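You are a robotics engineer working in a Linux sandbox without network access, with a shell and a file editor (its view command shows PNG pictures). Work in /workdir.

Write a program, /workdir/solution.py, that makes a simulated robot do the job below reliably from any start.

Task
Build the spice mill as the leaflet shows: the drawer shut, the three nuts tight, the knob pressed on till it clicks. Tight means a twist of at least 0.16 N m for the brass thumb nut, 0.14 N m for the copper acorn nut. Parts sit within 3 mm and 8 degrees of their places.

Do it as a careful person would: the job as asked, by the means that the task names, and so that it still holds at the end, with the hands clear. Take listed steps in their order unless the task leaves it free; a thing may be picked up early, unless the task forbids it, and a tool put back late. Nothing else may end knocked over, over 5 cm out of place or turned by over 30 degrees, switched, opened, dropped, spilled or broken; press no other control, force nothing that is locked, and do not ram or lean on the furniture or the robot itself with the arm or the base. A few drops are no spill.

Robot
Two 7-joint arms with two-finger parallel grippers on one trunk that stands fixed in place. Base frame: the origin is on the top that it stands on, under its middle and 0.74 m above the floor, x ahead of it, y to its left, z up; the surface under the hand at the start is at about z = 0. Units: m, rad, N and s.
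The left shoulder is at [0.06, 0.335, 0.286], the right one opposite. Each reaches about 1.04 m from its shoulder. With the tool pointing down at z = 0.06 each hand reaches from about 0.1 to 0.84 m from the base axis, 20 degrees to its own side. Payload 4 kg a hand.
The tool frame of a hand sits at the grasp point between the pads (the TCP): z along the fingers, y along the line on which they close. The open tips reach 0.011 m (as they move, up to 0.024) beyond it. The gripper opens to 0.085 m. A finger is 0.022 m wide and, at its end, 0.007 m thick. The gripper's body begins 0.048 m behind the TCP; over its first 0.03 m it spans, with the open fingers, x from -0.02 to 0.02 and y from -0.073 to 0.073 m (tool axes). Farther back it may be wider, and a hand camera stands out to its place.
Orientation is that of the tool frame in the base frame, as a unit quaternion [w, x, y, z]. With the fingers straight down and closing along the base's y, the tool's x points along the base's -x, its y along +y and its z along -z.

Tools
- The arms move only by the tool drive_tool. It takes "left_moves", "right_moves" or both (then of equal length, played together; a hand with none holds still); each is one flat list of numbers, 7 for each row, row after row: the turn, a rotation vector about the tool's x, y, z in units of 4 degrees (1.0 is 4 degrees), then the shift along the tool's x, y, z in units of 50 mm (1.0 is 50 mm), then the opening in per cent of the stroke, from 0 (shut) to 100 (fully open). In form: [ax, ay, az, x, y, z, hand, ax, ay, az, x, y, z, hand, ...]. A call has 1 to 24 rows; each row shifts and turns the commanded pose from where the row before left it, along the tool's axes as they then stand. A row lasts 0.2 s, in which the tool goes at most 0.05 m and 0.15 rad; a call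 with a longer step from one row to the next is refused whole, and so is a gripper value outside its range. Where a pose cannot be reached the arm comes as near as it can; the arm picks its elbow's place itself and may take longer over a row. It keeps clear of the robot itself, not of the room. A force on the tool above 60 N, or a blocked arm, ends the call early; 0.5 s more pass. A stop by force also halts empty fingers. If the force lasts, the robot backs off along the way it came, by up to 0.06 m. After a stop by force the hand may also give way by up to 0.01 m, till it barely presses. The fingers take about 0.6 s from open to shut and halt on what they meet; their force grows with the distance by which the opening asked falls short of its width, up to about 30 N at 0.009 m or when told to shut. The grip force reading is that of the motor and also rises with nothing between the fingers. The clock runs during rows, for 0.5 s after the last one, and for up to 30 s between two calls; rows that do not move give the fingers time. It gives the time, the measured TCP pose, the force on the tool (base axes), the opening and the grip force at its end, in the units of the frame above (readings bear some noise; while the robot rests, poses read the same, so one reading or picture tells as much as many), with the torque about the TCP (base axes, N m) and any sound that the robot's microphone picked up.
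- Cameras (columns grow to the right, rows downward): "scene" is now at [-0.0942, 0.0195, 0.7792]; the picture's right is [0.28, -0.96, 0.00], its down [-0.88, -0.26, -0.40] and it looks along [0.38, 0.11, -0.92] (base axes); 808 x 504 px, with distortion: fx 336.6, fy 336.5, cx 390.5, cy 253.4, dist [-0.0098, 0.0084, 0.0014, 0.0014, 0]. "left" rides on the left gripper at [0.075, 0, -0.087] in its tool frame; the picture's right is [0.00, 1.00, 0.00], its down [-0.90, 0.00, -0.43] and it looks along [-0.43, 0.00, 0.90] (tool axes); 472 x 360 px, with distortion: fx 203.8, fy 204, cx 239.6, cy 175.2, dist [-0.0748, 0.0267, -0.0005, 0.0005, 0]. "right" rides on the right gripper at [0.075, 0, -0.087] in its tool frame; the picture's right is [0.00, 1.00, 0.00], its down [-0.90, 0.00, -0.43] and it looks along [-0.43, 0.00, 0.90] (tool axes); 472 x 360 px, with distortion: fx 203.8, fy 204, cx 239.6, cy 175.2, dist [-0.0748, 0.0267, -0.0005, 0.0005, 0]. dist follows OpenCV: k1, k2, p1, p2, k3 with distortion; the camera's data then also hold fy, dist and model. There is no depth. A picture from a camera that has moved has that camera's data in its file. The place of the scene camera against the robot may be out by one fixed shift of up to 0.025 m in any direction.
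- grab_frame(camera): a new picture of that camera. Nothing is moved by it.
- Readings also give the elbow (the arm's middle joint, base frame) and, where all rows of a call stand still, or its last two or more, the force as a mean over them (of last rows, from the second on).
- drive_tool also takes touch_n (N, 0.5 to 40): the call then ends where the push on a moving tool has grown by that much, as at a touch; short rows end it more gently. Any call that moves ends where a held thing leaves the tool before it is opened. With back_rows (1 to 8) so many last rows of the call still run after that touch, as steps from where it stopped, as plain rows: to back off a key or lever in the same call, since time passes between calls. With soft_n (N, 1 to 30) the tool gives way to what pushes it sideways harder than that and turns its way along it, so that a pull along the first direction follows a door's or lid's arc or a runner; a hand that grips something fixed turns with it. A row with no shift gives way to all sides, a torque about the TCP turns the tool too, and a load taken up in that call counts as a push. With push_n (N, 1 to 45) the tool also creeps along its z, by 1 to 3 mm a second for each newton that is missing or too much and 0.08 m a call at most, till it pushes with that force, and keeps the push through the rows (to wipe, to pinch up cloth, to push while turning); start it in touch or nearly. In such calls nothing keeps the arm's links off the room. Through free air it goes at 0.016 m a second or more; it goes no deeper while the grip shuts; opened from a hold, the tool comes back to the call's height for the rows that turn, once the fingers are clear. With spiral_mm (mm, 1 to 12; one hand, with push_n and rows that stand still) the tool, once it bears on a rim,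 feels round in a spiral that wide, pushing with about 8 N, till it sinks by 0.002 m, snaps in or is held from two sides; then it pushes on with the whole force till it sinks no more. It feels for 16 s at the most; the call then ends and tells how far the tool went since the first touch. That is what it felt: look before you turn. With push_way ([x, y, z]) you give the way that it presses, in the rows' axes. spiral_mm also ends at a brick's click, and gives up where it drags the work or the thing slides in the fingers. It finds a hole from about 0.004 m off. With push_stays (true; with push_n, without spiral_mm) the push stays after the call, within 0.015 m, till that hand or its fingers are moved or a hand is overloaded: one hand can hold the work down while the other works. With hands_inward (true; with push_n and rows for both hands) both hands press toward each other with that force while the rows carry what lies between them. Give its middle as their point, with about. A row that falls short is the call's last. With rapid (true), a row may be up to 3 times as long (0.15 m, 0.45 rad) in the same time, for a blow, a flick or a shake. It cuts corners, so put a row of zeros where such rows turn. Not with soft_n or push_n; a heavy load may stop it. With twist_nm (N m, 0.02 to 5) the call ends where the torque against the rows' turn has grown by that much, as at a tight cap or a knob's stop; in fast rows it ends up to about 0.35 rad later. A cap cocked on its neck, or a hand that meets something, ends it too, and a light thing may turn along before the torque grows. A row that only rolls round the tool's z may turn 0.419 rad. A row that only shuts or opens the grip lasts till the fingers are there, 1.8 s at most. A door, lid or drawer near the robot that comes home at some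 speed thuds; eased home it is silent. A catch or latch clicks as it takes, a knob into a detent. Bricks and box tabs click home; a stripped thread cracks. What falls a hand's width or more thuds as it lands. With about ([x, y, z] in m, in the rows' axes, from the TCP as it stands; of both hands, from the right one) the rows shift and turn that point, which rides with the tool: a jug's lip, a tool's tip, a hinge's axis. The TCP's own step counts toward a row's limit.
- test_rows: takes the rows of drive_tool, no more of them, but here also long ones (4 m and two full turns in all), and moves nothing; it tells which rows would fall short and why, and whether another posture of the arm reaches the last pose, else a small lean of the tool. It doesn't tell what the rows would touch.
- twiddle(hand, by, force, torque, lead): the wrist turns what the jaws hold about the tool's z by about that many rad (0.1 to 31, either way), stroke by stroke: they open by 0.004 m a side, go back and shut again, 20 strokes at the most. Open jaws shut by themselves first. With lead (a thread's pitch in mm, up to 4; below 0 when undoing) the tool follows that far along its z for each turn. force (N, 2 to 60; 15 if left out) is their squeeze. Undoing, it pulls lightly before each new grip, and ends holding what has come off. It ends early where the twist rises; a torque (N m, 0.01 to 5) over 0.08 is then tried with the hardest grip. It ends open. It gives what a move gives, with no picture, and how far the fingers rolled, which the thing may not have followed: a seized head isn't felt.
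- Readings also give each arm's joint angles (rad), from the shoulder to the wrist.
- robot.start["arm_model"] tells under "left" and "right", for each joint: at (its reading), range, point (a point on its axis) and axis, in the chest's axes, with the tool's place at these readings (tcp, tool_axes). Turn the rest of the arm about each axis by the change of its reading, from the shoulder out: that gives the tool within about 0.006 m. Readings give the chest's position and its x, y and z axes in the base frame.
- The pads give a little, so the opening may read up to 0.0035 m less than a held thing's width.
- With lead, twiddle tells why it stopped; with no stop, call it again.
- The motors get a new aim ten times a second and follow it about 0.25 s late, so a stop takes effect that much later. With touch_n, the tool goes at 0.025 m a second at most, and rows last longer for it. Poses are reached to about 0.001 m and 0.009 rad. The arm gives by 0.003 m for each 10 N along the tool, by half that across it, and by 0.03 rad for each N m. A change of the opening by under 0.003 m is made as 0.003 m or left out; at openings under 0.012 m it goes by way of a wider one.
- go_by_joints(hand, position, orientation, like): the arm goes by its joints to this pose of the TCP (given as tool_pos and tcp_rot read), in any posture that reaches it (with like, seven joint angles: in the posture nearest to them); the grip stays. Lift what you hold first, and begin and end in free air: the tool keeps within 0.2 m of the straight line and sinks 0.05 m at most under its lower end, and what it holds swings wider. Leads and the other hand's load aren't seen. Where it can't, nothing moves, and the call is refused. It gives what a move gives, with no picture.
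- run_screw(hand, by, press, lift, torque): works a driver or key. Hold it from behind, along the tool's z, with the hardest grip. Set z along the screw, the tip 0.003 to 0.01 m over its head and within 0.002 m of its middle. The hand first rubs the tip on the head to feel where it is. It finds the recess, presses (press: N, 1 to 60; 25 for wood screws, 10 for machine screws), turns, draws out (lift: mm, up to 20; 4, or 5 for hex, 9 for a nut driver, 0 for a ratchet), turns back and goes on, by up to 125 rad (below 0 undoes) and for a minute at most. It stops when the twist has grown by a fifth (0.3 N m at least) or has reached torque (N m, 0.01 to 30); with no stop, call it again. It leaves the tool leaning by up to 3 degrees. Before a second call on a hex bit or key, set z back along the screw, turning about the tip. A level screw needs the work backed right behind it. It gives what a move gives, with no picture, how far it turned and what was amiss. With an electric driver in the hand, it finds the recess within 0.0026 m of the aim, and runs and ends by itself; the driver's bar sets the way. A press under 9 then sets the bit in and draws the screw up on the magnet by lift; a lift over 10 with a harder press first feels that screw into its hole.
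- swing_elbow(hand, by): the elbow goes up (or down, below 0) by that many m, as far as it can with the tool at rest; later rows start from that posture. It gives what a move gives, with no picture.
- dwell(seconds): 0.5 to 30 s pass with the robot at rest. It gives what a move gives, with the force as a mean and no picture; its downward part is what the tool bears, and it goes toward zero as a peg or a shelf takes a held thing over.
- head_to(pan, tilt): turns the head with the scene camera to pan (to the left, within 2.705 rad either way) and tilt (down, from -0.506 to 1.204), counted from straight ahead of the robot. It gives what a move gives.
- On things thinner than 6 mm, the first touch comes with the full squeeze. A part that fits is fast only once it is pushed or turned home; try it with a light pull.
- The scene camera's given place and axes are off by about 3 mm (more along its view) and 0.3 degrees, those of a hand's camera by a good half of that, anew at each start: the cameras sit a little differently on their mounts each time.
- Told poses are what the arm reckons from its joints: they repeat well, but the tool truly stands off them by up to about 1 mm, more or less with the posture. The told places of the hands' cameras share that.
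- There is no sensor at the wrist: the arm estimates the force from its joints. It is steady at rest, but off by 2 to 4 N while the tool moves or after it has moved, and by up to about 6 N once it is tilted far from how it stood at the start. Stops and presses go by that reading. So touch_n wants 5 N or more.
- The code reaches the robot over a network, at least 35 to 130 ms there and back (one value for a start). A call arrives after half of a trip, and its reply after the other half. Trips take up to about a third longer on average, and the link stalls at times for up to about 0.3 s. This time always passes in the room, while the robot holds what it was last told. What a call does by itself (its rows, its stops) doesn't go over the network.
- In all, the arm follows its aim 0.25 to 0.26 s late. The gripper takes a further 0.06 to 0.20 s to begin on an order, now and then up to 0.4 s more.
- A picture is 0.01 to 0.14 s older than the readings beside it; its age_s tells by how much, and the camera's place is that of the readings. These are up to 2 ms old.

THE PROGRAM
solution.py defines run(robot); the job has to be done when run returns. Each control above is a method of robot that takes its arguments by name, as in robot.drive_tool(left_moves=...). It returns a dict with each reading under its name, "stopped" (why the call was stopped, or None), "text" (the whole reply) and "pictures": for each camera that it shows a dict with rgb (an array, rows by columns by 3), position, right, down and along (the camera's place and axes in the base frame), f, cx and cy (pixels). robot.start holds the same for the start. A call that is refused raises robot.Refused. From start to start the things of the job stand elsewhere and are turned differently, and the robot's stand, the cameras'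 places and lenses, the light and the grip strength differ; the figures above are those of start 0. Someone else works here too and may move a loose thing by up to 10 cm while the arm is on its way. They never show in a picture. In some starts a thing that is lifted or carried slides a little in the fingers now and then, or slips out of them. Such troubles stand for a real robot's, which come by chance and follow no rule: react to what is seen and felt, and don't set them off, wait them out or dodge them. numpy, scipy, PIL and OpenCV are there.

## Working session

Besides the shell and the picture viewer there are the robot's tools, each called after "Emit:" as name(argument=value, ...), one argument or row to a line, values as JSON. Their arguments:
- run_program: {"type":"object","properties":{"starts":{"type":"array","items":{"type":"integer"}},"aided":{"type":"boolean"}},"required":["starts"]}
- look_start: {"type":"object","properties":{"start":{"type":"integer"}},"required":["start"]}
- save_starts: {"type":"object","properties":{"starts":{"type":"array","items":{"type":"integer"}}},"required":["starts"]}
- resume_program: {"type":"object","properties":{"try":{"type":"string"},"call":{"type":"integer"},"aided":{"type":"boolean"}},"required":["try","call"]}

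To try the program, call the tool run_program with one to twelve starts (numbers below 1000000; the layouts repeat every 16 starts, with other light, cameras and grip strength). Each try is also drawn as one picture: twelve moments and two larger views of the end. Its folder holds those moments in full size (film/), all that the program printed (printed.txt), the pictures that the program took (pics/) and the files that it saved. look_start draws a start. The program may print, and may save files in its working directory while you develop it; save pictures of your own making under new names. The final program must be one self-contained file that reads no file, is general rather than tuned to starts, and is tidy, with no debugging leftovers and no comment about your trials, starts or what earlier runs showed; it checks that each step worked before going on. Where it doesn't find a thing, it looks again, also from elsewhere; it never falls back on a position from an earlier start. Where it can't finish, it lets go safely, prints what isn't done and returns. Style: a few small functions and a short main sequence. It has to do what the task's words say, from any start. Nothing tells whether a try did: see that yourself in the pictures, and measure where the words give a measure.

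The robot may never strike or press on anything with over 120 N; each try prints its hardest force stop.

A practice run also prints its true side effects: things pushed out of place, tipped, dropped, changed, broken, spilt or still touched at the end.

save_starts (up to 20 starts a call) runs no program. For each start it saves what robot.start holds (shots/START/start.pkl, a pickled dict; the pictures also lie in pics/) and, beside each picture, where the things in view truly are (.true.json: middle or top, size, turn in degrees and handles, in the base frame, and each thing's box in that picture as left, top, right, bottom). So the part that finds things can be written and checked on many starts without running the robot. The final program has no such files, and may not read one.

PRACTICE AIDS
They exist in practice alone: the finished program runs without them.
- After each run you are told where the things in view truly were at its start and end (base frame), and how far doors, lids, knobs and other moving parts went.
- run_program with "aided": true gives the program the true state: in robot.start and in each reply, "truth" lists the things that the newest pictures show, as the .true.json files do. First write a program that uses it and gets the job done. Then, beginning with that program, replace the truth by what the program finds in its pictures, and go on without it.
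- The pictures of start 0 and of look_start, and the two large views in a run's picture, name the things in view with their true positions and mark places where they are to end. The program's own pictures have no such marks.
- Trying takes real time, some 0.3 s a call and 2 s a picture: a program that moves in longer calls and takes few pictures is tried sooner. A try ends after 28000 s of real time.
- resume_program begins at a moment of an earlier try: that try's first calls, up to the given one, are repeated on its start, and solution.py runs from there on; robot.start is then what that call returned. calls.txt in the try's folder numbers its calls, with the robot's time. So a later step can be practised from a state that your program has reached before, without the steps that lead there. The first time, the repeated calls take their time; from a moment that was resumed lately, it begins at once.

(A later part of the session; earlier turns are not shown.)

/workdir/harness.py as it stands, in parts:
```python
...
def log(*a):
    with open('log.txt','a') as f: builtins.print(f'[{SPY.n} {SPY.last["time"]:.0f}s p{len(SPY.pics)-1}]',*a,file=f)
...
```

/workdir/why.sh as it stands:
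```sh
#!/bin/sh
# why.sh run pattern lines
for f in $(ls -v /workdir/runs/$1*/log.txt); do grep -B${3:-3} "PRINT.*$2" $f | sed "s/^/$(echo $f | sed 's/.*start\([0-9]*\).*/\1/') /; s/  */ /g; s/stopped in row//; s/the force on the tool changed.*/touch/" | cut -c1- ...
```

Emit:
run_program(
  starts=[16,17,19,22,23,24,26,27,28,29,30,31],
  aided=true,
)

```text
start 16: the program ran to its end; ended at 1960 s after 941 calls; force stops 0; side effects: none; picture: runs/026_start16/film.png
truly, at the start (base frame, m): wooden mill box middle [0.382, 0.169, 0.064], turned 175.0 degrees; small wooden drawer middle [0.221, 0.357, 0.02], turned 176.0 degrees; steel burr spindle middle [0.068, -0.123, 0.01], turned 100.0 degrees; iron burr ring middle [0.35, 0.447, 0.011], turned -83.0 degrees; brass hopper middle [0.245, 0.482, 0.019], turned 17.0 degrees; brass bridge bar middle [0.295, 0.012, 0.022], turned -101.0 degrees; copper pillar middle [0.183, 0.258, 0.02], turned -112.0 degrees; copper pillar middle [0.402, 0.309, 0.02], turned -139.0 degrees; steel crank middle [0.218, -0.18, 0.012], turned -147.0 degrees; brass thumb nut middle [0.072, 0.231, 0.008], turned 101.0 degrees; brass thumb nut middle [0.21, -0.035, 0.008], turned -53.0 degrees; copper acorn nut middle [0.265, 0.182, 0.012], turned 17.0 degrees; black crank knob middle [0.179, 0.202, 0.016], turned -153.0 degrees; wooden parts board middle [0.34, -0.01, 0.011], turned -101.0 degrees; leaflet middle [0.607, 0.212, 0.133], turned -89.0 degrees
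truly, at the end (base frame, m): wooden mill box middle [0.481, -0.081, 0.064], turned 75.0 degrees; small wooden drawer middle [0.389, 0.161, 0.02], turned 135.0 degrees; steel burr spindle middle [0.068, -0.123, 0.01], turned 100.0 degrees; iron burr ring middle [0.35, 0.447, 0.011], turned -83.0 degrees; brass hopper middle [0.245, 0.482, 0.019], turned 17.0 degrees; brass bridge bar middle [0.295, 0.012, 0.022], turned -101.0 degrees; copper pillar middle [0.183, 0.258, 0.02], turned -112.0 degrees; copper pillar middle [0.402, 0.309, 0.02], turned -139.0 degrees; steel crank middle [0.218, -0.18, 0.012], turned -147.0 degrees; brass thumb nut middle [0.072, 0.231, 0.008], turned 101.0 degrees; brass thumb nut middle [0.21, -0.035, 0.008], turned -53.0 degrees; copper acorn nut middle [0.265, 0.182, 0.012], turned 17.0 degrees; black crank knob middle [0.179, 0.202, 0.016], turned -153.0 degrees
[197] drawer in and shut: the right arm was held up on its way
[341] drawer in and shut: the right arm was held up on its way
[486] drawer in and shut: the right arm was held up on its way
[632] drawer in and shut: the right arm was held up on its way
[779] drawer in and shut: the right arm was held up on its way
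[925] drawer in and shut: the right arm was held up on its way
[925] Not done: drawer in and shut, spindle in, burr ring in, hopper on, first pillar on, second pillar on, bridge on, first thumb nut on, first thumb nut tight, seco

start 17: the program ran to its end; ended at 1918 s after 1020 calls; force stops 0; side effects: none; picture: runs/026_start17/film.png
truly, at the start (base frame, m): wooden mill box middle [0.439, -0.026, 0.064], turned 11.0 degrees; small wooden drawer middle [0.188, -0.009, 0.02], turned -169.0 degrees; steel burr spindle middle [0.251, -0.255, 0.018], turned -72.0 degrees; iron burr ring middle [0.204, 0.158, 0.011], turned -70.0 degrees; brass hopper middle [0.493, 0.146, 0.019], turned 122.0 degrees; brass bridge bar middle [0.405, -0.278, 0.022], turned -87.0 degrees; copper pillar middle [0.296, 0.017, 0.02], turned 94.0 degrees; copper pillar middle [0.336, -0.064, 0.02], turned -116.0 degrees; steel crank middle [0.523, -0.189, 0.012], turned 109.0 degrees; brass thumb nut middle [0.322, 0.118, 0.008], turned 54.0 degrees; brass thumb nut middle [0.233, -0.232, 0.008], turned 16.0 degrees; black crank knob middle [0.327, -0.159, 0.016], turned 106.0 degrees; wooden parts board middle [0.454, -0.289, 0.011], turned -87.0 degrees; leaflet middle [0.664, -0.086, 0.133], turned -88.0 degrees
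truly, at the end (base frame, m): wooden mill box middle [0.463, -0.041, 0.064], turned -164.0 degrees; small wooden drawer middle [0.458, -0.024, 0.028], turned -164.0 degrees; steel burr spindle middle [0.463, -0.041, 0.102], turned 57.0 degrees; iron burr ring middle [0.463, -0.041, 0.071], turned -134.0 degrees; brass hopper middle [0.493, 0.146, 0.019], turned 122.0 degrees; brass bridge bar middle [0.405, -0.278, 0.022], turned -87.0 degrees; copper pillar middle [0.296, 0.017, 0.02], turned 94.0 degrees; copper pillar middle [0.336, -0.064, 0.02], turned -116.0 degrees; steel crank middle [0.523, -0.189, 0.012], turned 109.0 degrees; brass thumb nut middle [0.322, 0.118, 0.008], turned 54.0 degrees; brass thumb nut middle [0.235, -0.231, 0.008], turned 17.0 degrees; black crank knob middle [0.327, -0.159, 0.016], turned 106.0 degrees
[107] drawer in and shut: the mill is no longer where it was
[179] drawer in and shut: the mill is no longer where it was
[278] drawer in and shut: the mill is no longer where it was
[448] burr ring in: the mill is no longer where it was
[561] burr ring in: no ring is to be seen
[674] burr ring in: no ring is to be seen
[787] burr ring in: no ring is to be seen
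[900] burr ring in: no ring is to be seen
[1013] burr ring in: no ring is to be seen
[1013] Not done: burr ring in, hopper on, first pillar on, second pillar on, bridge on, first thumb nut on, first thumb nut tight, second thumb nut on, second thumb nu

start 19: the program ran to its end; ended at 1470 s after 791 calls; force stops 0; side effects: none; picture: runs/026_start19/film.png
truly, at the start (base frame, m): wooden mill box middle [0.433, 0.034, 0.064], turned -177.0 degrees; small wooden drawer middle [0.261, 0.149, 0.02], turned -154.0 degrees; steel burr spindle middle [0.198, -0.02, 0.01], turned 43.0 degrees; iron burr ring middle [0.226, 0.022, 0.011], turned 74.0 degrees; brass hopper middle [0.24, 0.328, 0.019], turned -145.0 degrees; brass bridge bar middle [0.4, -0.144, 0.022], turned -82.0 degrees; copper pillar middle [0.368, 0.323, 0.02], turned 118.0 degrees; copper pillar middle [0.452, 0.279, 0.02], turned -104.0 degrees; steel crank middle [0.414, 0.13, 0.012], turned -168.0 degrees; brass thumb nut middle [0.267, -0.33, 0.008], turned -175.0 degrees; brass thumb nut middle [0.216, -0.231, 0.008], turned -13.0 degrees; copper acorn nut middle [0.463, -0.366, 0.012], turned -33.0 degrees; black crank knob middle [0.117, -0.25, 0.016], turned 83.0 degrees; wooden parts board middle [0.449, -0.149, 0.011], turned -82.0 degrees; leaflet middle [0.623, 0.029, 0.133], turned -79.0 degrees
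truly, at the end (base frame, m): wooden mill box middle [0.303, -0.028, 0.064], turned -173.0 degrees; small wooden drawer middle [0.292, 0.065, 0.024], turned -173.0 degrees; steel burr spindle middle [0.14, -0.063, 0.01], turned 10.0 degrees; iron burr ring middle [0.237, 0.21, 0.011], turned 56.0 degrees; brass hopper middle [0.24, 0.328, 0.019], turned -145.0 degrees; brass bridge bar middle [0.49, -0.454, 0.004], turned -170.0 degrees; copper pillar middle [0.368, 0.323, 0.02], turned 118.0 degrees; copper pillar middle [0.452, 0.279, 0.02], turned -104.0 degrees; steel crank middle [0.414, 0.13, 0.012], turned -168.0 degrees; brass thumb nut middle [0.267, -0.33, 0.008], turned -175.0 degrees; brass thumb nut middle [0.216, -0.231, 0.008], turned -13.0 degrees; copper acorn nut middle [0.463, -0.366, 0.012], turned -33.0 degrees; black crank knob middle [0.117, -0.25, 0.016], turned 83.0 degrees
[217] drawer in and shut: the mill is no longer where it was
[309] drawer in and shut: the mill is no longer where it was
[426] drawer in and shut: no drawer is to be seen
[545] drawer in and shut: no drawer is to be seen
[663] drawer in and shut: no drawer is to be seen
[782] drawer in and shut: no drawer is to be seen
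[782] Not done: drawer in and shut, spindle in, burr ring in, hopper on, first pillar on, second pillar on, bridge on, first thumb nut on, first thumb nut tight, seco

start 22: the program ran to its end; ended at 752 s after 476 calls; force stops 0; side effects: none; picture: runs/026_start22/film.png
truly, at the start (base frame, m): wooden mill box middle [0.279, -0.032, 0.064], turned -66.0 degrees; small wooden drawer middle [0.325, 0.198, 0.02], turned 150.0 degrees; steel burr spindle middle [0.352, -0.124, 0.013], turned -175.0 degrees; iron burr ring middle [0.141, 0.144, 0.011], turned -145.0 degrees; brass hopper middle [0.435, 0.395, 0.019], turned 148.0 degrees; brass bridge bar middle [0.413, -0.098, 0.022], turned -78.0 degrees; copper pillar middle [0.305, 0.306, 0.02], turned -56.0 degrees; copper pillar middle [0.406, 0.053, 0.02], turned 98.0 degrees; steel crank middle [0.45, 0.125, 0.012], turned -112.0 degrees; brass thumb nut middle [0.661, -0.287, 0.008], turned 36.0 degrees; brass thumb nut middle [0.332, 0.104, 0.008], turned -165.0 degrees; copper acorn nut middle [0.471, -0.263, 0.012], turned 27.0 degrees; black crank knob middle [0.2, -0.259, 0.016], turned 118.0 degrees; leaflet middle [0.615, 0.143, 0.133], turned -81.0 degrees; wooden parts board middle [0.463, -0.101, 0.011], turned -78.0 degrees
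truly, at the end (base frame, m): wooden mill box middle [0.301, -0.077, 0.064], turned 16.0 degrees; small wooden drawer middle [0.306, -0.094, 0.028], turned 16.0 degrees; steel burr spindle middle [0.301, -0.076, 0.102], turned -3.0 degrees; iron burr ring middle [0.301, -0.076, 0.071], turned 179.0 degrees; brass hopper middle [0.301, -0.076, 0.094], turned 95.0 degrees; brass bridge bar middle [0.301, -0.076, 0.117], turned -164.0 degrees; copper pillar middle [0.348, -0.063, 0.092], turned -95.0 degrees; copper pillar middle [0.253, -0.09, 0.092], turned -29.0 degrees; steel crank middle [0.45, 0.125, 0.012], turned -112.0 degrees; brass thumb nut middle [0.349, -0.063, 0.133], turned 31.0 degrees; brass thumb nut middle [0.332, 0.104, 0.008], turned -165.0 degrees; copper acorn nut middle [0.471, -0.263, 0.012], turned 27.0 degrees; black crank knob middle [0.2, -0.259, 0.016], turned 118.0 degrees; wooden parts board middle [0.463, -0.101, 0.011], turned -78.0 degrees; leaflet middle [0.615, 0.143, 0.133], turned -81.0 degrees
[444] first thumb nut tight: the thumb nut did not come tight
[450] first thumb nut tight: the right arm was held up on its way
[456] first thumb nut tight: the right arm was held up on its way
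[461] first thumb nut tight: the right arm was held up on its way
[466] first thumb nut tight: the right arm was held up on its way
[471] first thumb nut tight: the right arm was held up on its way
[471] Not done: first thumb nut tight, second thumb nut on, second thumb nut tight, crank on, acorn nut on, acorn nut tight, crank along the box, knob on, knob clicke

start 23: the program ran to its end; ended at 1470 s after 820 calls; force stops 0; side effects: none; picture: runs/026_start23/film.png
truly, at the start (base frame, m): wooden mill box middle [0.298, 0.217, 0.064], turned -22.0 degrees; small wooden drawer middle [0.339, 0.361, 0.02], turned 79.0 degrees; steel burr spindle middle [0.4, 0.148, 0.01], turned -89.0 degrees; iron burr ring middle [0.527, 0.256, 0.011], turned -120.0 degrees; brass hopper middle [0.214, 0.548, 0.019], turned -96.0 degrees; brass bridge bar middle [0.385, -0.005, 0.022], turned -97.0 degrees; copper pillar middle [0.494, 0.194, 0.02], turned 51.0 degrees; copper pillar middle [0.53, 0.349, 0.02], turned 179.0 degrees; steel crank middle [0.292, 0.057, 0.012], turned -160.0 degrees; brass thumb nut middle [0.459, 0.253, 0.008], turned 124.0 degrees; brass thumb nut middle [0.221, -0.106, 0.008], turned 164.0 degrees; copper acorn nut middle [0.272, -0.112, 0.012], turned -85.0 degrees; black crank knob middle [0.423, -0.152, 0.016], turned 98.0 degrees; wooden parts board middle [0.432, -0.023, 0.011], turned -97.0 degrees; leaflet middle [0.672, 0.146, 0.133], turned -95.0 degrees
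truly, at the end (base frame, m): wooden mill box middle [0.301, 0.115, 0.064], turned -13.0 degrees; small wooden drawer middle [0.297, 0.096, 0.028], turned -13.0 degrees; steel burr spindle middle [0.302, 0.116, 0.102], turned 90.0 degrees; iron burr ring middle [0.301, 0.115, 0.078], turned 112.0 degrees; brass hopper middle [0.295, 0.117, 0.099], turned 170.0 degrees; brass bridge bar middle [0.129, -0.111, 0.004], turned -95.0 degrees; copper pillar middle [0.45, 0.139, 0.02], turned 56.0 degrees; copper pillar middle [0.35, 0.105, 0.092], turned 137.0 degrees; steel crank middle [0.142, 0.064, 0.012], turned -94.0 degrees; brass thumb nut middle [0.459, 0.253, 0.008], turned 124.0 degrees; brass thumb nut middle [0.221, -0.106, 0.008], turned 164.0 degrees; copper acorn nut middle [0.272, -0.112, 0.012], turned -85.0 degrees; black crank knob middle [0.423, -0.152, 0.016], turned 98.0 degrees
[380] second pillar on: the pillar did not go on
[464] second pillar on: the pillar did not go on
[550] second pillar on: the pillar did not go on
[633] second pillar on: the pillar did not go on
[715] second pillar on: the pillar did not go on
[803] second pillar on: the pillar did not go on
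[803] Not done: second pillar on, bridge on, first thumb nut on, first thumb nut tight, second thumb nut on, second thumb nut tight, crank on, acorn nut on, acorn nut

start 24: the program ran to its end; ended at 1720 s after 910 calls; force stops 0; side effects: none; picture: runs/026_start24/film.png
truly, at the start (base frame, m): wooden mill box middle [0.193, 0.281, 0.064], turned -172.0 degrees; small wooden drawer middle [0.253, 0.461, 0.02], turned 135.0 degrees; steel burr spindle middle [0.218, 0.141, 0.01], turned 34.0 degrees; iron burr ring middle [0.404, 0.481, 0.011], turned -63.0 degrees; brass hopper middle [0.212, 0.668, 0.019], turned -60.0 degrees; brass bridge bar middle [0.337, 0.041, 0.022], turned -84.0 degrees; copper pillar middle [0.359, 0.566, 0.02], turned -166.0 degrees; copper pillar middle [0.422, 0.235, 0.02], turned -144.0 degrees; steel crank middle [0.247, 0.165, 0.012], turned 142.0 degrees; brass thumb nut middle [0.34, 0.268, 0.008], turned 174.0 degrees; brass thumb nut middle [0.388, 0.306, 0.008], turned 133.0 degrees; copper acorn nut middle [0.187, 0.012, 0.012], turned -75.0 degrees; black crank knob middle [0.084, 0.181, 0.016], turned -41.0 degrees; wooden parts board middle [0.386, 0.034, 0.011], turned -84.0 degrees; leaflet middle [0.589, 0.33, 0.133], turned -82.0 degrees
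truly, at the end (base frame, m): wooden mill box middle [0.52, -0.099, 0.064], turned 130.0 degrees; small wooden drawer middle [0.534, -0.087, 0.028], turned 130.0 degrees; steel burr spindle middle [0.519, -0.099, 0.102], turned -8.0 degrees; iron burr ring middle [0.519, -0.099, 0.071], turned -29.0 degrees; brass hopper middle [0.52, -0.1, 0.094], turned -178.0 degrees; brass bridge bar middle [0.52, -0.099, 0.117], turned 130.0 degrees; copper pillar middle [0.551, -0.137, 0.092], turned 81.0 degrees; copper pillar middle [0.488, -0.061, 0.092], turned -171.0 degrees; steel crank middle [0.247, 0.165, 0.012], turned 142.0 degrees; brass thumb nut middle [0.34, 0.268, 0.008], turned 174.0 degrees; brass thumb nut middle [0.487, -0.061, 0.133], turned 45.0 degrees; copper acorn nut middle [0.187, 0.012, 0.012], turned -75.0 degrees; black crank knob middle [0.084, 0.181, 0.016], turned -41.0 degrees
[147] drawer in and shut: the mill is no longer where it was
[426] second pillar on: the pillar slipped out of the fingers
[585] first thumb nut tight: the right arm was held up on its way
[647] first thumb nut tight: the right arm was held up on its way
[709] first thumb nut tight: the right arm was held up on its way
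[771] first thumb nut tight: the right arm was held up on its way
[833] first thumb nut tight: the right arm was held up on its way
[895] first thumb nut tight: the right arm was held up on its way
[895] Not done: first thumb nut tight, second thumb nut on, second thumb nut tight, crank on, acorn nut on, acorn nut tight, crank along the box, knob on, knob clicke

start 26: the program ran to its end; ended at 1618 s after 660 calls; force stops 0; side effects: none; picture: runs/026_start26/film.png
truly, at the start (base frame, m): wooden mill box middle [0.328, -0.093, 0.064], turned -175.0 degrees; small wooden drawer middle [0.146, -0.105, 0.02], turned -94.0 degrees; steel burr spindle middle [0.505, -0.503, 0.01], turned -141.0 degrees; iron burr ring middle [0.369, 0.202, 0.011], turned -170.0 degrees; brass hopper middle [0.383, 0.062, 0.019], turned -126.0 degrees; brass bridge bar middle [0.386, -0.338, 0.022], turned -82.0 degrees; copper pillar middle [0.464, -0.055, 0.02], turned -176.0 degrees; copper pillar middle [0.202, 0.095, 0.02], turned -53.0 degrees; steel crank middle [0.487, -0.119, 0.012], turned 160.0 degrees; brass thumb nut middle [0.287, -0.208, 0.008], turned -37.0 degrees; brass thumb nut middle [0.218, -0.5, 0.008], turned 165.0 degrees; copper acorn nut middle [0.474, -0.203, 0.012], turned 60.0 degrees; black crank knob middle [0.222, -0.295, 0.016], turned 36.0 degrees; wooden parts board middle [0.436, -0.343, 0.011], turned -81.0 degrees; leaflet middle [0.65, -0.042, 0.133], turned -88.0 degrees
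truly, at the end (base frame, m): wooden mill box middle [0.324, -0.092, 0.064], turned -173.0 degrees; small wooden drawer middle [0.322, -0.074, 0.028], turned -173.0 degrees; steel burr spindle middle [0.324, -0.092, 0.102], turned -88.0 degrees; iron burr ring middle [0.324, -0.092, 0.071], turned -154.0 degrees; brass hopper middle [0.324, -0.091, 0.094], turned 102.0 degrees; brass bridge bar middle [0.324, -0.092, 0.117], turned 7.0 degrees; copper pillar middle [0.374, -0.086, 0.092], turned 156.0 degrees; copper pillar middle [0.274, -0.097, 0.092], turned -125.0 degrees; steel crank middle [0.287, -0.097, 0.154], turned -172.0 degrees; brass thumb nut middle [0.373, -0.086, 0.128], turned 51.0 degrees; brass thumb nut middle [0.274, -0.098, 0.128], turned -70.0 degrees; copper acorn nut middle [0.323, -0.092, 0.164], turned -154.0 degrees; black crank knob middle [0.251, -0.102, 0.167], turned 27.0 degrees

start 27: the program ran to its end; ended at 1650 s after 761 calls; force stops 1, the hardest at 76 N; side effects: none; picture: runs/026_start27/film.png
truly, at the start (base frame, m): wooden mill box middle [0.487, -0.007, 0.064], turned 171.0 degrees; small wooden drawer middle [0.269, -0.109, 0.02], turned 162.0 degrees; steel burr spindle middle [0.653, -0.07, 0.01], turned 94.0 degrees; iron burr ring middle [0.157, 0.086, 0.011], turned -26.0 degrees; brass hopper middle [0.39, 0.222, 0.019], turned 1.0 degrees; brass bridge bar middle [0.63, 0.188, 0.022], turned -11.0 degrees; copper pillar middle [0.411, 0.138, 0.02], turned 99.0 degrees; copper pillar middle [0.25, 0.16, 0.02], turned 75.0 degrees; steel crank middle [0.342, 0.116, 0.012], turned 152.0 degrees; brass thumb nut middle [0.911, 0.04, 0.008], turned 92.0 degrees; brass thumb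 nut middle [0.759, -0.097, 0.008], turned 60.0 degrees; copper acorn nut middle [0.659, 0.09, 0.012], turned 104.0 degrees; black crank knob middle [0.678, -0.005, 0.016], turned -163.0 degrees; leaflet middle [0.38, 0.4, 0.133], turned 10.0 degrees; wooden parts board middle [0.651, 0.233, 0.011], turned -11.0 degrees
truly, at the end (base frame, m): wooden mill box middle [0.504, -0.037, 0.064], turned 162.0 degrees; small wooden drawer middle [0.514, -0.006, 0.028], turned 163.0 degrees; steel burr spindle middle [0.504, -0.038, 0.103], turned 108.0 degrees; iron burr ring middle [0.504, -0.037, 0.071], turned -125.0 degrees; brass hopper middle [0.504, -0.037, 0.094], turned -24.0 degrees; brass bridge bar middle [0.504, -0.038, 0.117], turned -18.0 degrees; copper pillar middle [0.457, -0.022, 0.092], turned -16.0 degrees; steel crank middle [0.516, -0.074, 0.15], turned -73.0 degrees; brass thumb nut middle [0.456, -0.022, 0.128], turned -155.0 degrees; brass thumb nut middle [0.551, -0.053, 0.128], turned 126.0 degrees; copper acorn nut middle [0.505, -0.04, 0.166], turned -148.0 degrees; black crank knob middle [0.678, -0.005, 0.016], turned -163.0 degrees; leaflet middle [0.38, 0.4, 0.133], turned 10.0 degrees; wooden parts board middle [0.651, 0.233, 0.011], turned -11.0 degrees
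[74] drawer in and shut: the mill is no longer where it was
[567] crank on: the mill is no longer where it was
[731] acorn nut tight: the acorn nut did not come tight
[736] acorn nut tight: the left arm was held up on its way
[741] acorn nut tight: the left arm was held up on its way
[746] acorn nut tight: the left arm was held up on its way
[751] acorn nut tight: the left arm was held up on its way
[756] acorn nut tight: the left arm was held up on its way
[756] Not done: acorn nut tight, crank along the box, knob on, knob clicked home, crank still along the box, drawer still shut

start 28: the program ran to its end; ended at 1666 s after 742 calls; force stops 0; side effects: none; picture: runs/026_start28/film.png
truly, at the start (base frame, m): wooden mill box middle [0.419, 0.24, 0.064], turned -1.0 degrees; small wooden drawer middle [0.186, 0.292, 0.02], turned -102.0 degrees; steel burr spindle middle [0.436, 0.129, 0.01], turned -24.0 degrees; iron burr ring middle [0.412, 0.43, 0.011], turned 156.0 degrees; brass hopper middle [0.551, 0.521, 0.019], turned 165.0 degrees; brass bridge bar middle [0.359, -0.071, 0.022], turned -60.0 degrees; copper pillar middle [0.362, 0.331, 0.02], turned -140.0 degrees; steel crank middle [0.249, -0.004, 0.012], turned 116.0 degrees; brass thumb nut middle [0.379, -0.305, 0.008], turned 81.0 degrees; brass thumb nut middle [0.368, 0.107, 0.008], turned 51.0 degrees; copper acorn nut middle [0.213, -0.146, 0.012], turned 21.0 degrees; black crank knob middle [0.317, -0.227, 0.016], turned -63.0 degrees; wooden parts board middle [0.407, -0.057, 0.011], turned -60.0 degrees; leaflet middle [0.66, 0.093, 0.133], turned -91.0 degrees
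truly, at the end (base frame, m): wooden mill box middle [0.402, 0.118, 0.064], turned -149.0 degrees; small wooden drawer middle [0.393, 0.133, 0.028], turned -149.0 degrees; steel burr spindle middle [0.402, 0.117, 0.102], turned 25.0 degrees; iron burr ring middle [0.402, 0.117, 0.071], turned 169.0 degrees; brass hopper middle [0.401, 0.117, 0.094], turned 124.0 degrees; brass bridge bar middle [0.402, 0.117, 0.117], turned 31.0 degrees; copper pillar middle [0.359, 0.092, 0.092], turned -105.0 degrees; copper pillar middle [0.445, 0.143, 0.092], turned -76.0 degrees; steel crank middle [0.371, 0.098, 0.154], turned -149.0 degrees; brass thumb nut middle [0.445, 0.143, 0.128], turned -175.0 degrees; brass thumb nut middle [0.359, 0.092, 0.128], turned -172.0 degrees; copper acorn nut middle [0.401, 0.116, 0.164], turned 137.0 degrees; black crank knob middle [0.34, 0.079, 0.167], turned -48.0 degrees

start 29: the program ran to its end; ended at 3104 s after 1386 calls; force stops 0; side effects: none; picture: runs/026_start29/film.png
truly, at the start (base frame, m): wooden mill box middle [0.447, 0.107, 0.064], turned -90.0 degrees; small wooden drawer middle [0.289, 0.063, 0.02], turned -124.0 degrees; steel burr spindle middle [0.299, -0.251, 0.013], turned 138.0 degrees; iron burr ring middle [0.326, 0.212, 0.011], turned 83.0 degrees; brass hopper middle [0.446, 0.251, 0.019], turned 24.0 degrees; brass bridge bar middle [0.343, -0.166, 0.022], turned -86.0 degrees; copper pillar middle [0.321, -0.026, 0.02], turned -156.0 degrees; copper pillar middle [0.167, 0.102, 0.02], turned 84.0 degrees; steel crank middle [0.563, -0.242, 0.012], turned 13.0 degrees; brass thumb nut middle [0.499, -0.185, 0.008], turned -96.0 degrees; brass thumb nut middle [0.127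, 0.036, 0.008], turned -5.0 degrees; copper acorn nut middle [0.181, -0.148, 0.012], turned -49.0 degrees; black crank knob middle [0.2, -0.207, 0.016], turned 120.0 degrees; wooden parts board middle [0.392, -0.176, 0.011], turned -87.0 degrees; leaflet middle [0.632, 0.013, 0.133], turned -87.0 degrees
truly, at the end (base frame, m): wooden mill box middle [0.466, -0.018, 0.064], turned -92.0 degrees; small wooden drawer middle [0.448, -0.017, 0.028], turned -92.0 degrees; steel burr spindle middle [0.467, -0.019, 0.102], turned -4.0 degrees; iron burr ring middle [0.466, -0.018, 0.071], turned 14.0 degrees; brass hopper middle [0.466, -0.017, 0.094], turned -20.0 degrees; brass bridge bar middle [0.467, -0.019, 0.117], turned -92.0 degrees; copper pillar middle [0.468, 0.032, 0.092], turned -114.0 degrees; copper pillar middle [0.465, -0.068, 0.092], turned -89.0 degrees; steel crank middle [0.465, -0.056, 0.151], turned -93.0 degrees; brass thumb nut middle [0.465, -0.068, 0.128], turned -52.0 degrees; brass thumb nut middle [0.468, 0.032, 0.128], turned 102.0 degrees; copper acorn nut middle [0.467, -0.02, 0.165], turned -171.0 degrees; black crank knob middle [0.471, -0.088, 0.169], turned -140.0 degrees
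[671] crank along the box: the crank does not turn
[783] knob on: the knob is not on its seat
[902] knob on: no knob is to be seen
[1021] knob on: no knob is to be seen
[1140] knob on: no knob is to be seen
[1259] knob on: no knob is to be seen
[1378] knob on: no knob is to be seen
[1378] Not done: knob on, knob clicked home, crank still along the box, drawer still shut

start 30: the program ran to its end; ended at 1977 s after 916 calls; force stops 0; side effects: none; picture: runs/026_start30/film.png
truly, at the start (base frame, m): wooden mill box middle [0.298, -0.014, 0.064], turned -104.0 degrees; small wooden drawer middle [0.144, -0.06, 0.02], turned -116.0 degrees; steel burr spindle middle [0.374, -0.014, 0.049], turned -171.0 degrees; iron burr ring middle [0.358, 0.344, 0.011], turned 30.0 degrees; brass hopper middle [0.14, 0.125, 0.019], turned -82.0 degrees; brass bridge bar middle [0.178, -0.264, 0.022], turned -100.0 degrees; copper pillar middle [0.373, 0.144, 0.02], turned 150.0 degrees; copper pillar middle [0.32, -0.135, 0.02], turned 106.0 degrees; steel crank middle [0.239, -0.143, 0.012], turned -75.0 degrees; brass thumb nut middle [0.406, -0.352, 0.008], turned -137.0 degrees; brass thumb nut middle [0.281, 0.092, 0.008], turned -153.0 degrees; copper acorn nut middle [0.309, -0.408, 0.012], turned 167.0 degrees; black crank knob middle [0.503, -0.324, 0.016], turned -18.0 degrees; leaflet middle [0.605, -0.08, 0.133], turned -101.0 degrees; wooden parts board middle [0.223, -0.285, 0.011], turned -100.0 degrees
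truly, at the end (base frame, m): wooden mill box middle [0.42, -0.034, 0.064], turned -101.0 degrees; small wooden drawer middle [0.403, -0.031, 0.028], turned -101.0 degrees; steel burr spindle middle [0.42, -0.035, 0.102], turned -106.0 degrees; iron burr ring middle [0.421, -0.035, 0.071], turned -66.0 degrees; brass hopper middle [0.421, -0.036, 0.094], turned -116.0 degrees; brass bridge bar middle [0.421, -0.035, 0.117], turned -100.0 degrees; copper pillar middle [0.43, 0.014, 0.092], turned 170.0 degrees; copper pillar middle [0.411, -0.084, 0.092], turned -122.0 degrees; steel crank middle [0.414, -0.072, 0.153], turned -100.0 degrees; brass thumb nut middle [0.411, -0.084, 0.128], turned -31.0 degrees; brass thumb nut middle [0.43, 0.015, 0.128], turned -80.0 degrees; copper acorn nut middle [0.42, -0.037, 0.164], turned 26.0 degrees; black crank knob middle [0.408, -0.107, 0.166], turned 103.0 degrees
[522] crank on: the crank did not drop on the square
[719] acorn nut tight: the acorn nut did not come tight

start 31: the program ran to its end; ended at 1048 s after 557 calls; force stops 0; side effects: none; picture: runs/026_start31/film.png
truly, at the start (base frame, m): wooden mill box middle [0.618, -0.014, 0.064], turned -174.0 degrees; small wooden drawer middle [0.725, 0.139, 0.02], turned -87.0 degrees; steel burr spindle middle [0.197, -0.087, 0.01], turned 47.0 degrees; iron burr ring middle [0.691, 0.271, 0.011], turned 65.0 degrees; brass hopper middle [0.836, 0.198, 0.019], turned -69.0 degrees; brass bridge bar middle [0.315, -0.003, 0.022], turned -168.0 degrees; copper pillar middle [0.719, -0.001, 0.02], turned 89.0 degrees; copper pillar middle [0.514, -0.103, 0.02], turned -135.0 degrees; steel crank middle [0.415, 0.098, 0.012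], turned 99.0 degrees; brass thumb nut middle [0.466, -0.084, 0.008], turned -41.0 degrees; brass thumb nut middle [0.619, 0.111, 0.008], turned 106.0 degrees; copper acorn nut middle [0.474, 0.045, 0.012], turned -144.0 degrees; black crank knob middle [0.329, -0.227, 0.016], turned -102.0 degrees; leaflet middle [0.596, -0.28, 0.133], turned -173.0 degrees; wooden parts board middle [0.313, -0.052, 0.011], turned -168.0 degrees
truly, at the end (base frame, m): wooden mill box middle [0.323, 0.119, 0.064], turned -165.0 degrees; small wooden drawer middle [0.319, 0.137, 0.028], turned -165.0 degrees; steel burr spindle middle [0.323, 0.119, 0.102], turned -166.0 degrees; iron burr ring middle [0.323, 0.119, 0.071], turned -17.0 degrees; brass hopper middle [0.323, 0.119, 0.094], turned 5.0 degrees; brass bridge bar middle [0.323, 0.119, 0.117], turned -166.0 degrees; copper pillar middle [0.274, 0.106, 0.092], turned 19.0 degrees; copper pillar middle [0.372, 0.131, 0.092], turned -142.0 degrees; steel crank middle [0.495, 0.156, 0.012], turned 142.0 degrees; brass thumb nut middle [0.274, 0.106, 0.128], turned 50.0 degrees; brass thumb nut middle [0.371, 0.132, 0.133], turned 63.0 degrees; copper acorn nut middle [0.474, 0.045, 0.012], turned -144.0 degrees; black crank knob middle [0.329, -0.227, 0.016], turned -102.0 degrees; wooden parts board middle [0.313, -0.052, 0.011], turned -168.0 degrees
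[527] second thumb nut tight: the thumb nut did not come tight
[532] second thumb nut tight: the left arm was held up on its way
[537] second thumb nut tight: the left arm was held up on its way
[542] second thumb nut tight: the left arm was held up on its way
[547] second thumb nut tight: the left arm was held up on its way
[552] second thumb nut tight: the left arm was held up on its way
[552] Not done: second thumb nut tight, crank on, acorn nut on, acorn nut tight, crank along the box, knob on, knob clicked home, crank still along the box, drawer st
```

```bash
cd /workdir && cat > lg.sh <<'E'
#!/bin/sh
# lg.sh run start from to  (call numbers)
awk -v a=$3 -v b=$4 '{n=substr($1,2)+0; if(n>=a&&n<=b)print}' /workdir/runs/$1_start$2/log.txt | sed "s/  */ /g; s/stopped in row//; s/the force on the tool changed.*/touch/; s/drive_tool //; s/\[ /[/g; s/'//g" | cut -c1-${5:-200}
E
chmod +x lg.sh; echo 16; ./lg.sh 026 16 20 200 | head -40; echo 17;  ./lg.sh 026 17 60 110; ./lg.sh 026 17 165 180; ./lg.sh 026 17 250 280;  ./lg.sh 026 17 430 450
```

```text
16
[40 83s p7] survey leaflet 0.44 moved [14.1 22.9 0. ] 0.0 
[89 203s p17] drift left [0.489, 0.12, 0.885, 2.122, -0.115, 0.972, 0.134]
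[102 222s p20] drift left [-0.45, 0.302, 1.396, 2.192, -0.265, 1.122, 0.442]
[108 228s p22] survey leaflet 0.44 moved [0.1 0.3 0. ] 0.1 
[108 228s p22] survey 14
[108 228s p22] STEP box stood ready
[123 287s p25] pick box 0.43 moved [0.1 0.1 0. ] 0.0 err [-0.2 -0.7 -1. ] yaw 0.2
[127 290s p26] pick box 0.40 moved [-0.2 -0.1 0. ] 0.0 err [-0.4 -0.8 -1. ] yaw 0.2
[131 295s p26] pick box left cost 0.1 tilt 0 w 0.0332 [0.3786 0.1315 0.1026]
[135 303s p27] carry box 0.43 moved [0.1 0.5 0.1] 0.3 err [-1.5 -0.2 -0.2] yaw 0.3
[139 307s p27] lower left -0.0 tilt 0
[143 312s p28] put_down box 0.46 moved [-0.4 -0.7 0. ] 0.3 err [-1.4 0.3 -0.5] yaw -0.3
[143 312s p28] put_down [0.48 -0.08 0. ]
[143 312s p28] STEP drawer in and shut
[155 339s p29] pick drawer 0.39 moved [-0.3 -1.3 0. ] 0.1 err [0.3 -0.9 -0.5] yaw -0.2
[159 342s p30] pick drawer 0.39 moved [0.2 -0. 0. ] 0.3 err [0.4 -0.9 -0.5] yaw 0.1
[164 349s p30] pick drawer right cost 6.9 tilt 15 w 0.0559 [0.2229 0.3673 0.0526]
[168 354s p31] carry drawer 0.32 moved [0.5 0.5 0.4] 2.0 err [-0.2 -0.9 0.5] yaw -0.7 tilt 2.2/1
[173 359s p31] lower left 1.0 tilt 17
[177 363s p32] put_down drawer 0.37 moved [-1.7 0.5 0. ] 0.2 err [-0.7 -1.1 -0.5] yaw 0.1
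[177 363s p32] put_down [0.387 0.1594 0. ]
[182 368s p33] pick drawer 0.39 moved [0.4 -0.2 0. ] 0.1 err [-0.3 -1.4 -0.5] yaw -0.0
[186 371s p34] pick drawer 0.36 moved [0.2 0.5 0. ] 0.5 err [-0.1 -0.8 -0.5] yaw 0.5
[194 380s p34] pick drawer right cost 0.7 tilt 0 w 0.0559 [0.3951 0.1697 0.0528]
[197 387s p34] PRINT drawer in and shut: the right arm was held up on its way
17
[62 125s p11] pick box 0.40 moved [-0.6 -0.2 0. ] 0.1 err [-0.7 1.8 -0.8] yaw -0.4
[70 133s p11] pick box left cost 0.3 tilt 0 w 0.0332 [0.4308 0.013 0.1026]
[75 143s p12] carry box 0.39 moved [0.3 0.2 0. ] 0.1 err [-0.5 0.2 -0.4] yaw -0.1 tilt 0.3/1
[79 147s p12] lower left -0.5 tilt 0
[83 150s p13] put_down box 0.44 moved [-0. -0.3 0. ] 0.5 err [-0. -0.3 -0.5] yaw 0.5
[83 150s p13] put_down [0.46 -0.04 0. ]
[83 150s p13] STEP drawer in and shut
[95 175s p14] pick drawer 0.45 moved [1.2 -1.2 0. ] 0.2 err [0.2 -0.9 -0.2] yaw -0.2
[99 178s p15] pick drawer 0.44 moved [-0. 0.7 0. ] 0.1 err [0.2 -0.2 -0.2] yaw -0.0
[103 184s p15] pick drawer right cost 0.6 tilt 0 w 0.056 [0.1854 0.0037 0.0522]
[107 188s p16] carry drawer 0.35 moved [0.5 -0.8 -0. ] 1.7 err [0.8 -1.7 -0.2] yaw -0.4 tilt 1.9/0
[107 188s p16] see_mill box 0.15 moved [-0.5 0.5 0.5] 0.1 err [-0.6 1. 0. ] yaw -0.1
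[107 188s p16] PRINT drawer in and shut: the mill is no longer where it was
[167 290s p28] pick drawer 0.38 moved [0.3 -0.1 0. ] 0.0 err [-0.4 -1.5 -0.9] yaw -0.3
[175 300s p28] pick drawer right cost 0.7 tilt 0 w 0.056 [0.3865 0.2644 0.0505]
[179 305s p29] carry drawer 0.36 moved [0.1 -0.1 -0.3] 1.0 err [0.4 -2.1 -0.9] yaw -0.7 tilt 1.2/1
[179 305s p29] see_mill box 0.17 moved [-0.1 0.7 0.4] 0.3 err [-0.5 0.5 -0.1] yaw 0.4
[179 305s p29] PRINT drawer in and shut: the mill is no longer where it was
[253 442s p42] inspect thumb nut tilt 0 err [0.2 0.4 -0.5]
[253 442s p42] survey 14
[265 470s p43] pick drawer 0.39 moved [0.3 0. 0. ] 0.1 err [-0.4 -0.7 -0.3] yaw -0.4
[269 473s p44] pick drawer 0.40 moved [-0.1 0. 0. ] 0.2 err [-0.5 -0.7 -0.3] yaw -0.2
[274 479s p44] pick drawer right cost 0.6 tilt 0 w 0.056 [0.387 0.2644 0.0536]
[278 484s p45] carry drawer 0.34 moved [0.7 -1.2 -0.2] 1.6 err [0.3 -1.1 0.5] yaw 0.2 tilt 1.6/0
[278 484s p45] see_mill box 0.14 moved [0.3 0.4 1. ] 0.4 err [6.3 -6.8 0.5] yaw 0.1
[278 484s p45] PRINT drawer in and shut: the mill is no longer where it was
[430 743s p69] pick ring 0.42 moved [-0.2 -0.3 0. ] 0.0 err [-0.4 -0.7 -0.3]
[434 748s p69] pick ring right cost 6.2 tilt 15 w 0.0488 [0.2058 0.1675 0.0539]
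[438 755s p70] carry ring 0.42 moved [-0.9 -0.2 -0.3] 0.0 err [-1.5 -0.3 -0.7]
[438 755s p70] see_mill box 0.36 moved [-0. -0. -0.] 0.0 err [-0.3 -0.4 -0.5] yaw -0.1
[442 764s p70] right {touch_n: 6} [0.4726, -0.0383, 0.1055] [-1.4, -1.8, -1.5] 0.0484  11 (right hand): touch
[442 764s p70] lower left 10.7 tilt 15
[443 782s p70] right {push_n: 8, spiral_mm: 4} [0.4721, -0.0378, 0.0952] [-3.0, -3.9, 7.8] 0.0484 None [-0.0003, 0.0003, 0.0001]
[448 787s p71] see_mill box 0.12 moved [0.3 0.2 0.1] 0.5 err [0.9 0.2 -0.4] yaw 10.3
[448 787s p71] PRINT burr ring in: the mill is no longer where it was
```

```bash
cd /workdir && ./why.sh 026 "mill is no" 1 | grep see_mill; sed -n 195,199p runs/026_start16/calls.txt | cut -c1-300; python sp.py 026 17:16 17:45 17:71 17:70 27:12 24:26; grep -h "see_mill" runs/026*/log.txt | awk '{print $6}' | sort -n | uniq -c | tr '\n' ' ' | sed 's/  */ /g'
```

```text
17 [107 188s p16] see_mill box 0.15 moved [-0.5 0.5 0.5] 0.1 err [-0.6 1. 0. ] yaw -0.1
17 [179 305s p29] see_mill box 0.17 moved [-0.1 0.7 0.4] 0.3 err [-0.5 0.5 -0.1] yaw 0.4
17 [278 484s p45] see_mill box 0.14 moved [0.3 0.4 1. ] 0.4 err [ 6.3 -6.8 0.5] yaw 0.1
17 [448 787s p71] see_mill box 0.12 moved [0.3 0.2 0.1] 0.5 err [ 0.9 0.2 -0.4] yaw 10.3
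19 [217 327s p32] see_mill box 0.14 moved [-0.1 0.7 0.4] 0.0 err [-3.6 -4. -0.1] yaw -6.2
19 [309 476s p48] see_mill box 0.15 moved [-0.4 -0.8 -0.7] 0.3 err [ 4.6 17.8 -1.2] yaw 4.5
24 [147 272s p23] see_mill box 0.13 moved [-0.9 0.9 1.4] 1.6 err [-7.8 -4.9 0.9] yaw -0.1
27 [74 154s p12] see_mill box 0.14 moved [0.1 0.7 0.5] 0.1 err [-3.4 -2.2 -0. ] yaw -6.4
27 [567 1263s p72] see_mill box 0.17 moved [-0.1 0. -0. ] 0.0 err [-1. 0.6 -0.5] yaw 8.7
195 380.9 s drive_tool
196 385.8 s drive_tool
197 386.9 s drive_tool
198 387.7 s drive_tool
199 388.9 s drive_tool
 1 0.12 1 0.13 3 0.14 2 0.15 6 0.17 2 0.18 1 0.24 2 0.25 10 0.26 5 0.27 2 0.28 5 0.29 8 0.30 7 0.31 19 0.32 26 0.33 16 0.34 20 0.35 27 0.36 24 0.37 20 0.38 10 0.39 8 0.40 6 0.41 4 0.42 10 0.43 12 0.44 5 0.45 3 0.46 1 0.48 1 0.49 1 0.50 2 0.52 
```

View /workdir/v/sp.png

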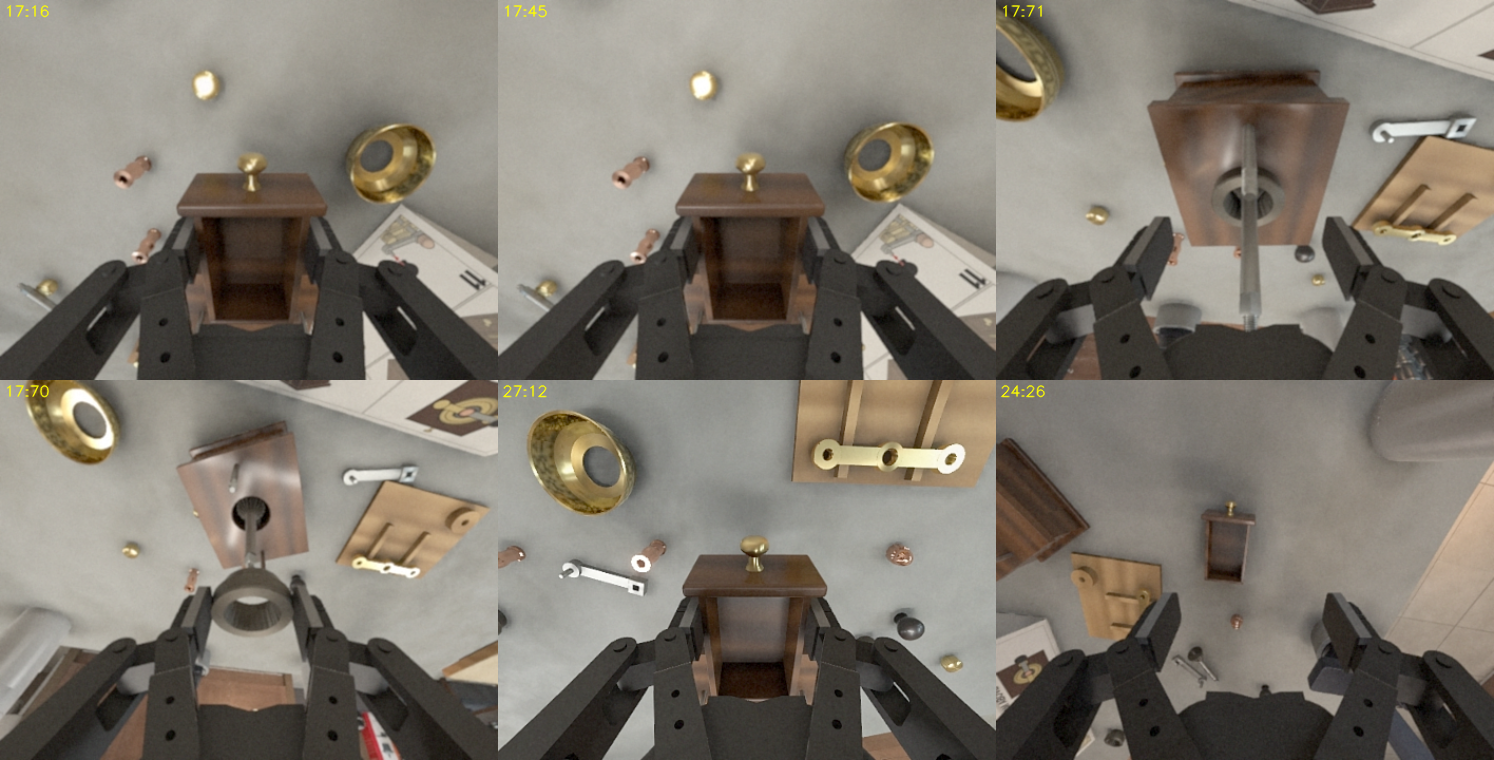

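```bash
cd /workdir && echo 22; ./lg.sh 026 22 395 452 170; echo 31; ./lg.sh 026 31 470 533 170;  echo 24; ./lg.sh 026 24 570 590 170; echo 23;  ./lg.sh 026 23 265 325 170
```

```text
22
[395 662s p54] see_mill box 0.36 moved [0. 0. 0.2] 0.1 err [-0.6 0.5 -0.3] yaw -0.2
[395 662s p54] check_seated thumb nut 0.20 moved [0.4 -0.4 -0.6] 0.0 err [-0. -0.4 0.2]
[395 662s p54] STEP first thumb nut tight
[397 666s p54] drift right [1.489, 1.379, 2.166, 1.906, -1.166, 2.047, -3.058]
[400 667s p55] see_mill box 0.36 moved [-0. -0. -0.3] 0.0 err [-0.2 0.1 -0.8] yaw 0.2
[408 683s p55] left {touch_n: 6} [0.3519, -0.0102, 0.0943] [0.4, 2.8, 2.3] 0.0  6 (left hand): touch
[409 685s p55] left {push_n: 14} [0.3518, -0.0101, 0.0942] [-0.4, 5.2, 14.4] 0.0 None 
[414 690s p55] twiddle right {} [0.3466, -0.0739, 0.1881] [0.6, 0.3, -0.1] 0.0 the jaws are shut, and hold nothing 0.0 
[419 695s p55] twiddle right {} [0.3461, -0.0775, 0.1859] [0.6, 0.8, 1.5] 0.0 the jaws are shut, and hold nothing 0.0 
[424 700s p55] twiddle right {} [0.3455, -0.0811, 0.185] [0.9, 1.3, 0.0] 0.0 the jaws are shut, and hold nothing 0.0 
[429 705s p55] twiddle right {} [0.3447, -0.0852, 0.1839] [0.4, 1.1, -0.2] 0.0 the jaws are shut, and hold nothing 0.0 
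[434 710s p55] twiddle right {} [0.3441, -0.0889, 0.183] [0.7, 1.8, 0.8] 0.0 the jaws are shut, and hold nothing 0.0 
[439 715s p55] twiddle right {} [0.3437, -0.0925, 0.1814] [0.7, 0.6, 0.6] 0.0 the jaws are shut, and hold nothing 0.0 
[444 726s p55] PRINT first thumb nut tight: the thumb nut did not come tight
[450 731s p55] PRINT first thumb nut tight: the right arm was held up on its way
31
[471 925s p58] lower left -0.4 tilt 0
[472 947s p58] twiddle left {} [0.3711, 0.1326, 0.1547] [0.2, 1.5, 0.3] 0.0329 None 6.999 
[476 951s p59] see_mill box 0.34 moved [0. 0.1 0.4] 0.1 err [0.6 1.1 -0.1] yaw -0.6
[476 951s p59] check_seated thumb nut 0.37 moved [-0.7 0. 0. ] 0.0 err [0.3 0.6 1. ]
[476 951s p59] STEP second thumb nut tight
[478 954s p59] drift left [-0.106, 1.412, -2.147, 1.901, 1.196, 2.053, 3.063]
[481 956s p60] see_mill box 0.34 moved [-0.1 -0.1 -0.4] 0.1 err [0.6 0.3 -0.9] yaw -0.4
[490 975s p60] right {touch_n: 6} [0.2785, 0.0613, 0.0979] [0.9, -1.4, 1.1] 0.0  7 (right hand): touch
[491 977s p60] right {push_n: 14} [0.2785, 0.0613, 0.0978] [-0.3, -3.8, 12.4] 0.0 None 
[496 982s p60] twiddle left {} [0.362, 0.1324, 0.1957] [0.4, -1.4, -0.5] 0.0 the jaws are shut, and hold nothing 0.0 
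[501 987s p60] twiddle left {} [0.3587, 0.1323, 0.1947] [0.2, -1.3, -0.8] 0.0 the jaws are shut, and hold nothing 0.0 
[506 992s p60] twiddle left {} [0.3549, 0.1318, 0.1936] [0.4, -0.7, 0.6] 0.0 the jaws are shut, and hold nothing 0.0 
[511 997s p60] twiddle left {} [0.3517, 0.1308, 0.1923] [0.7, -0.5, -0.1] 0.0 the jaws are shut, and hold nothing 0.0 
[516 1002s p60] twiddle left {} [0.3476, 0.131, 0.1907] [-0.5, -0.1, -0.6] 0.0 the jaws are shut, and hold nothing 0.0 
[521 1008s p60] twiddle left {} [0.344, 0.13, 0.1898] [-0.2, 0.3, 0.3] 0.0 the jaws are shut, and hold nothing 0.0 
[527 1022s p60] PRINT second thumb nut tight: the thumb nut did not come tight
[532 1028s p60] PRINT second thumb nut tight: the left arm was held up on its way
24
[570 1012s p83] lower left -1.3 tilt 0
[571 1044s p83] twiddle left {} [0.4868, -0.0604, 0.1539] [-1.4, 1.0, 1.3] 0.0339 None 6.999 
[575 1048s p84] see_mill box 0.33 moved [-0. 0. 0.2] 0.0 err [-0.5 -0.6 -0.3] yaw 0.0
[575 1048s p84] check_seated thumb nut 0.35 moved [-0.6 -0.2 -0.3] 0.0 err [-0.2 -0.5 0.6]
[575 1048s p84] STEP first thumb nut tight
[579 1053s p85] see_mill box 0.39 moved [0. -0. -0.1] 0.0 err [-0.5 -1.2 -0.6] yaw 0.1
[585 1069s p85] PRINT first thumb nut tight: the right arm was held up on its way
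23
[265 430s p37] left {push_n: 8, spiral_mm: 4} [0.3008, 0.1224, 0.1021] [-0.7, -2.9, 0.1] 0.0483  2 (left hand): it sank and bears again, or is held from two sides; the co
[266 431s p37] left {touch_n: 6} [0.3008, 0.1224, 0.1021] [-0.6, -2.5, -0.1] 0.0483  3 (left hand): touch
[270 434s p38] see_mill box 0.35 moved [0.1 -0.1 0.2] 0.0 err [0.4 0.2 -0.3] yaw -0.5
[270 434s p38] check_seated ring 0.20 moved [-0.1 0.2 1.4] 0.0 err [-0.7 -0.6 -5.4] tilt 0.0/16
[270 434s p38] STEP hopper on
[277 449s p39] pick hopper 0.38 moved [-0.7 0.1 0. ] 0.0 err [-0.2 0.6 -0.9]
[281 452s p40] pick hopper 0.36 moved [0.5 0.6 0. ] 0.0 err [0.3 1.2 -0.9]
[286 459s p40] pick hopper left cost 3.2 tilt 30 w 0.0707 [0.2166 0.553 0.0601]
[292 472s p41] carry hopper 0.35 moved [-1.6 1. -1.1] 0.0 err [-0.7 0.9 -1.3]
[292 472s p41] see_mill box 0.36 moved [0.2 -0.2 0.6] 0.1 err [0.7 0.3 0.1] yaw -0.4
[298 483s p41] left {touch_n: 6} [0.3063, 0.1182, 0.1272] [-0.6, -1.8, -1.8] 0.0704  4 (left hand): touch
[298 483s p41] lower left 10.2 tilt 30
[299 491s p41] left {push_n: 8, spiral_mm: 4} [0.3015, 0.1207, 0.1177] [-0.8, -0.5, 1.0] 0.0704  2 (left hand): it sank and bears again, or is held from two sides; the co
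[304 496s p42] see_mill box 0.32 moved [-0.1 0. 0.3] 0.0 err [0.7 0.9 -0.2] yaw -0.5
[304 496s p42] check_seated hopper 0.11 moved [-0.2 0.9 1.6] 0.0 err [4.5 -3.2 -3.6] tilt 0.0/16
[308 500s p43] see_mill box 0.35 moved [-0. 0. -0.2] 0.0 err [0.9 1.1 -0.7] yaw -0.1
[308 500s p43] check_seated hopper 0.12 moved [-0.3 0.7 6.8] 0.0 err [4.6 -3.2 1.1] tilt 0.0/16
[319 525s p44] see_mill box 0.34 moved [0.2 -0.1 -0.6] 0.0 err [0.3 0.7 -1.1] yaw -0.4
[319 525s p44] check_seated hopper 0.20 moved [1. 0.3 2.9] 0.0 err [5.2 -3.9 -3.2] tilt 0.0/16
[319 525s p44] STEP first pillar on
```

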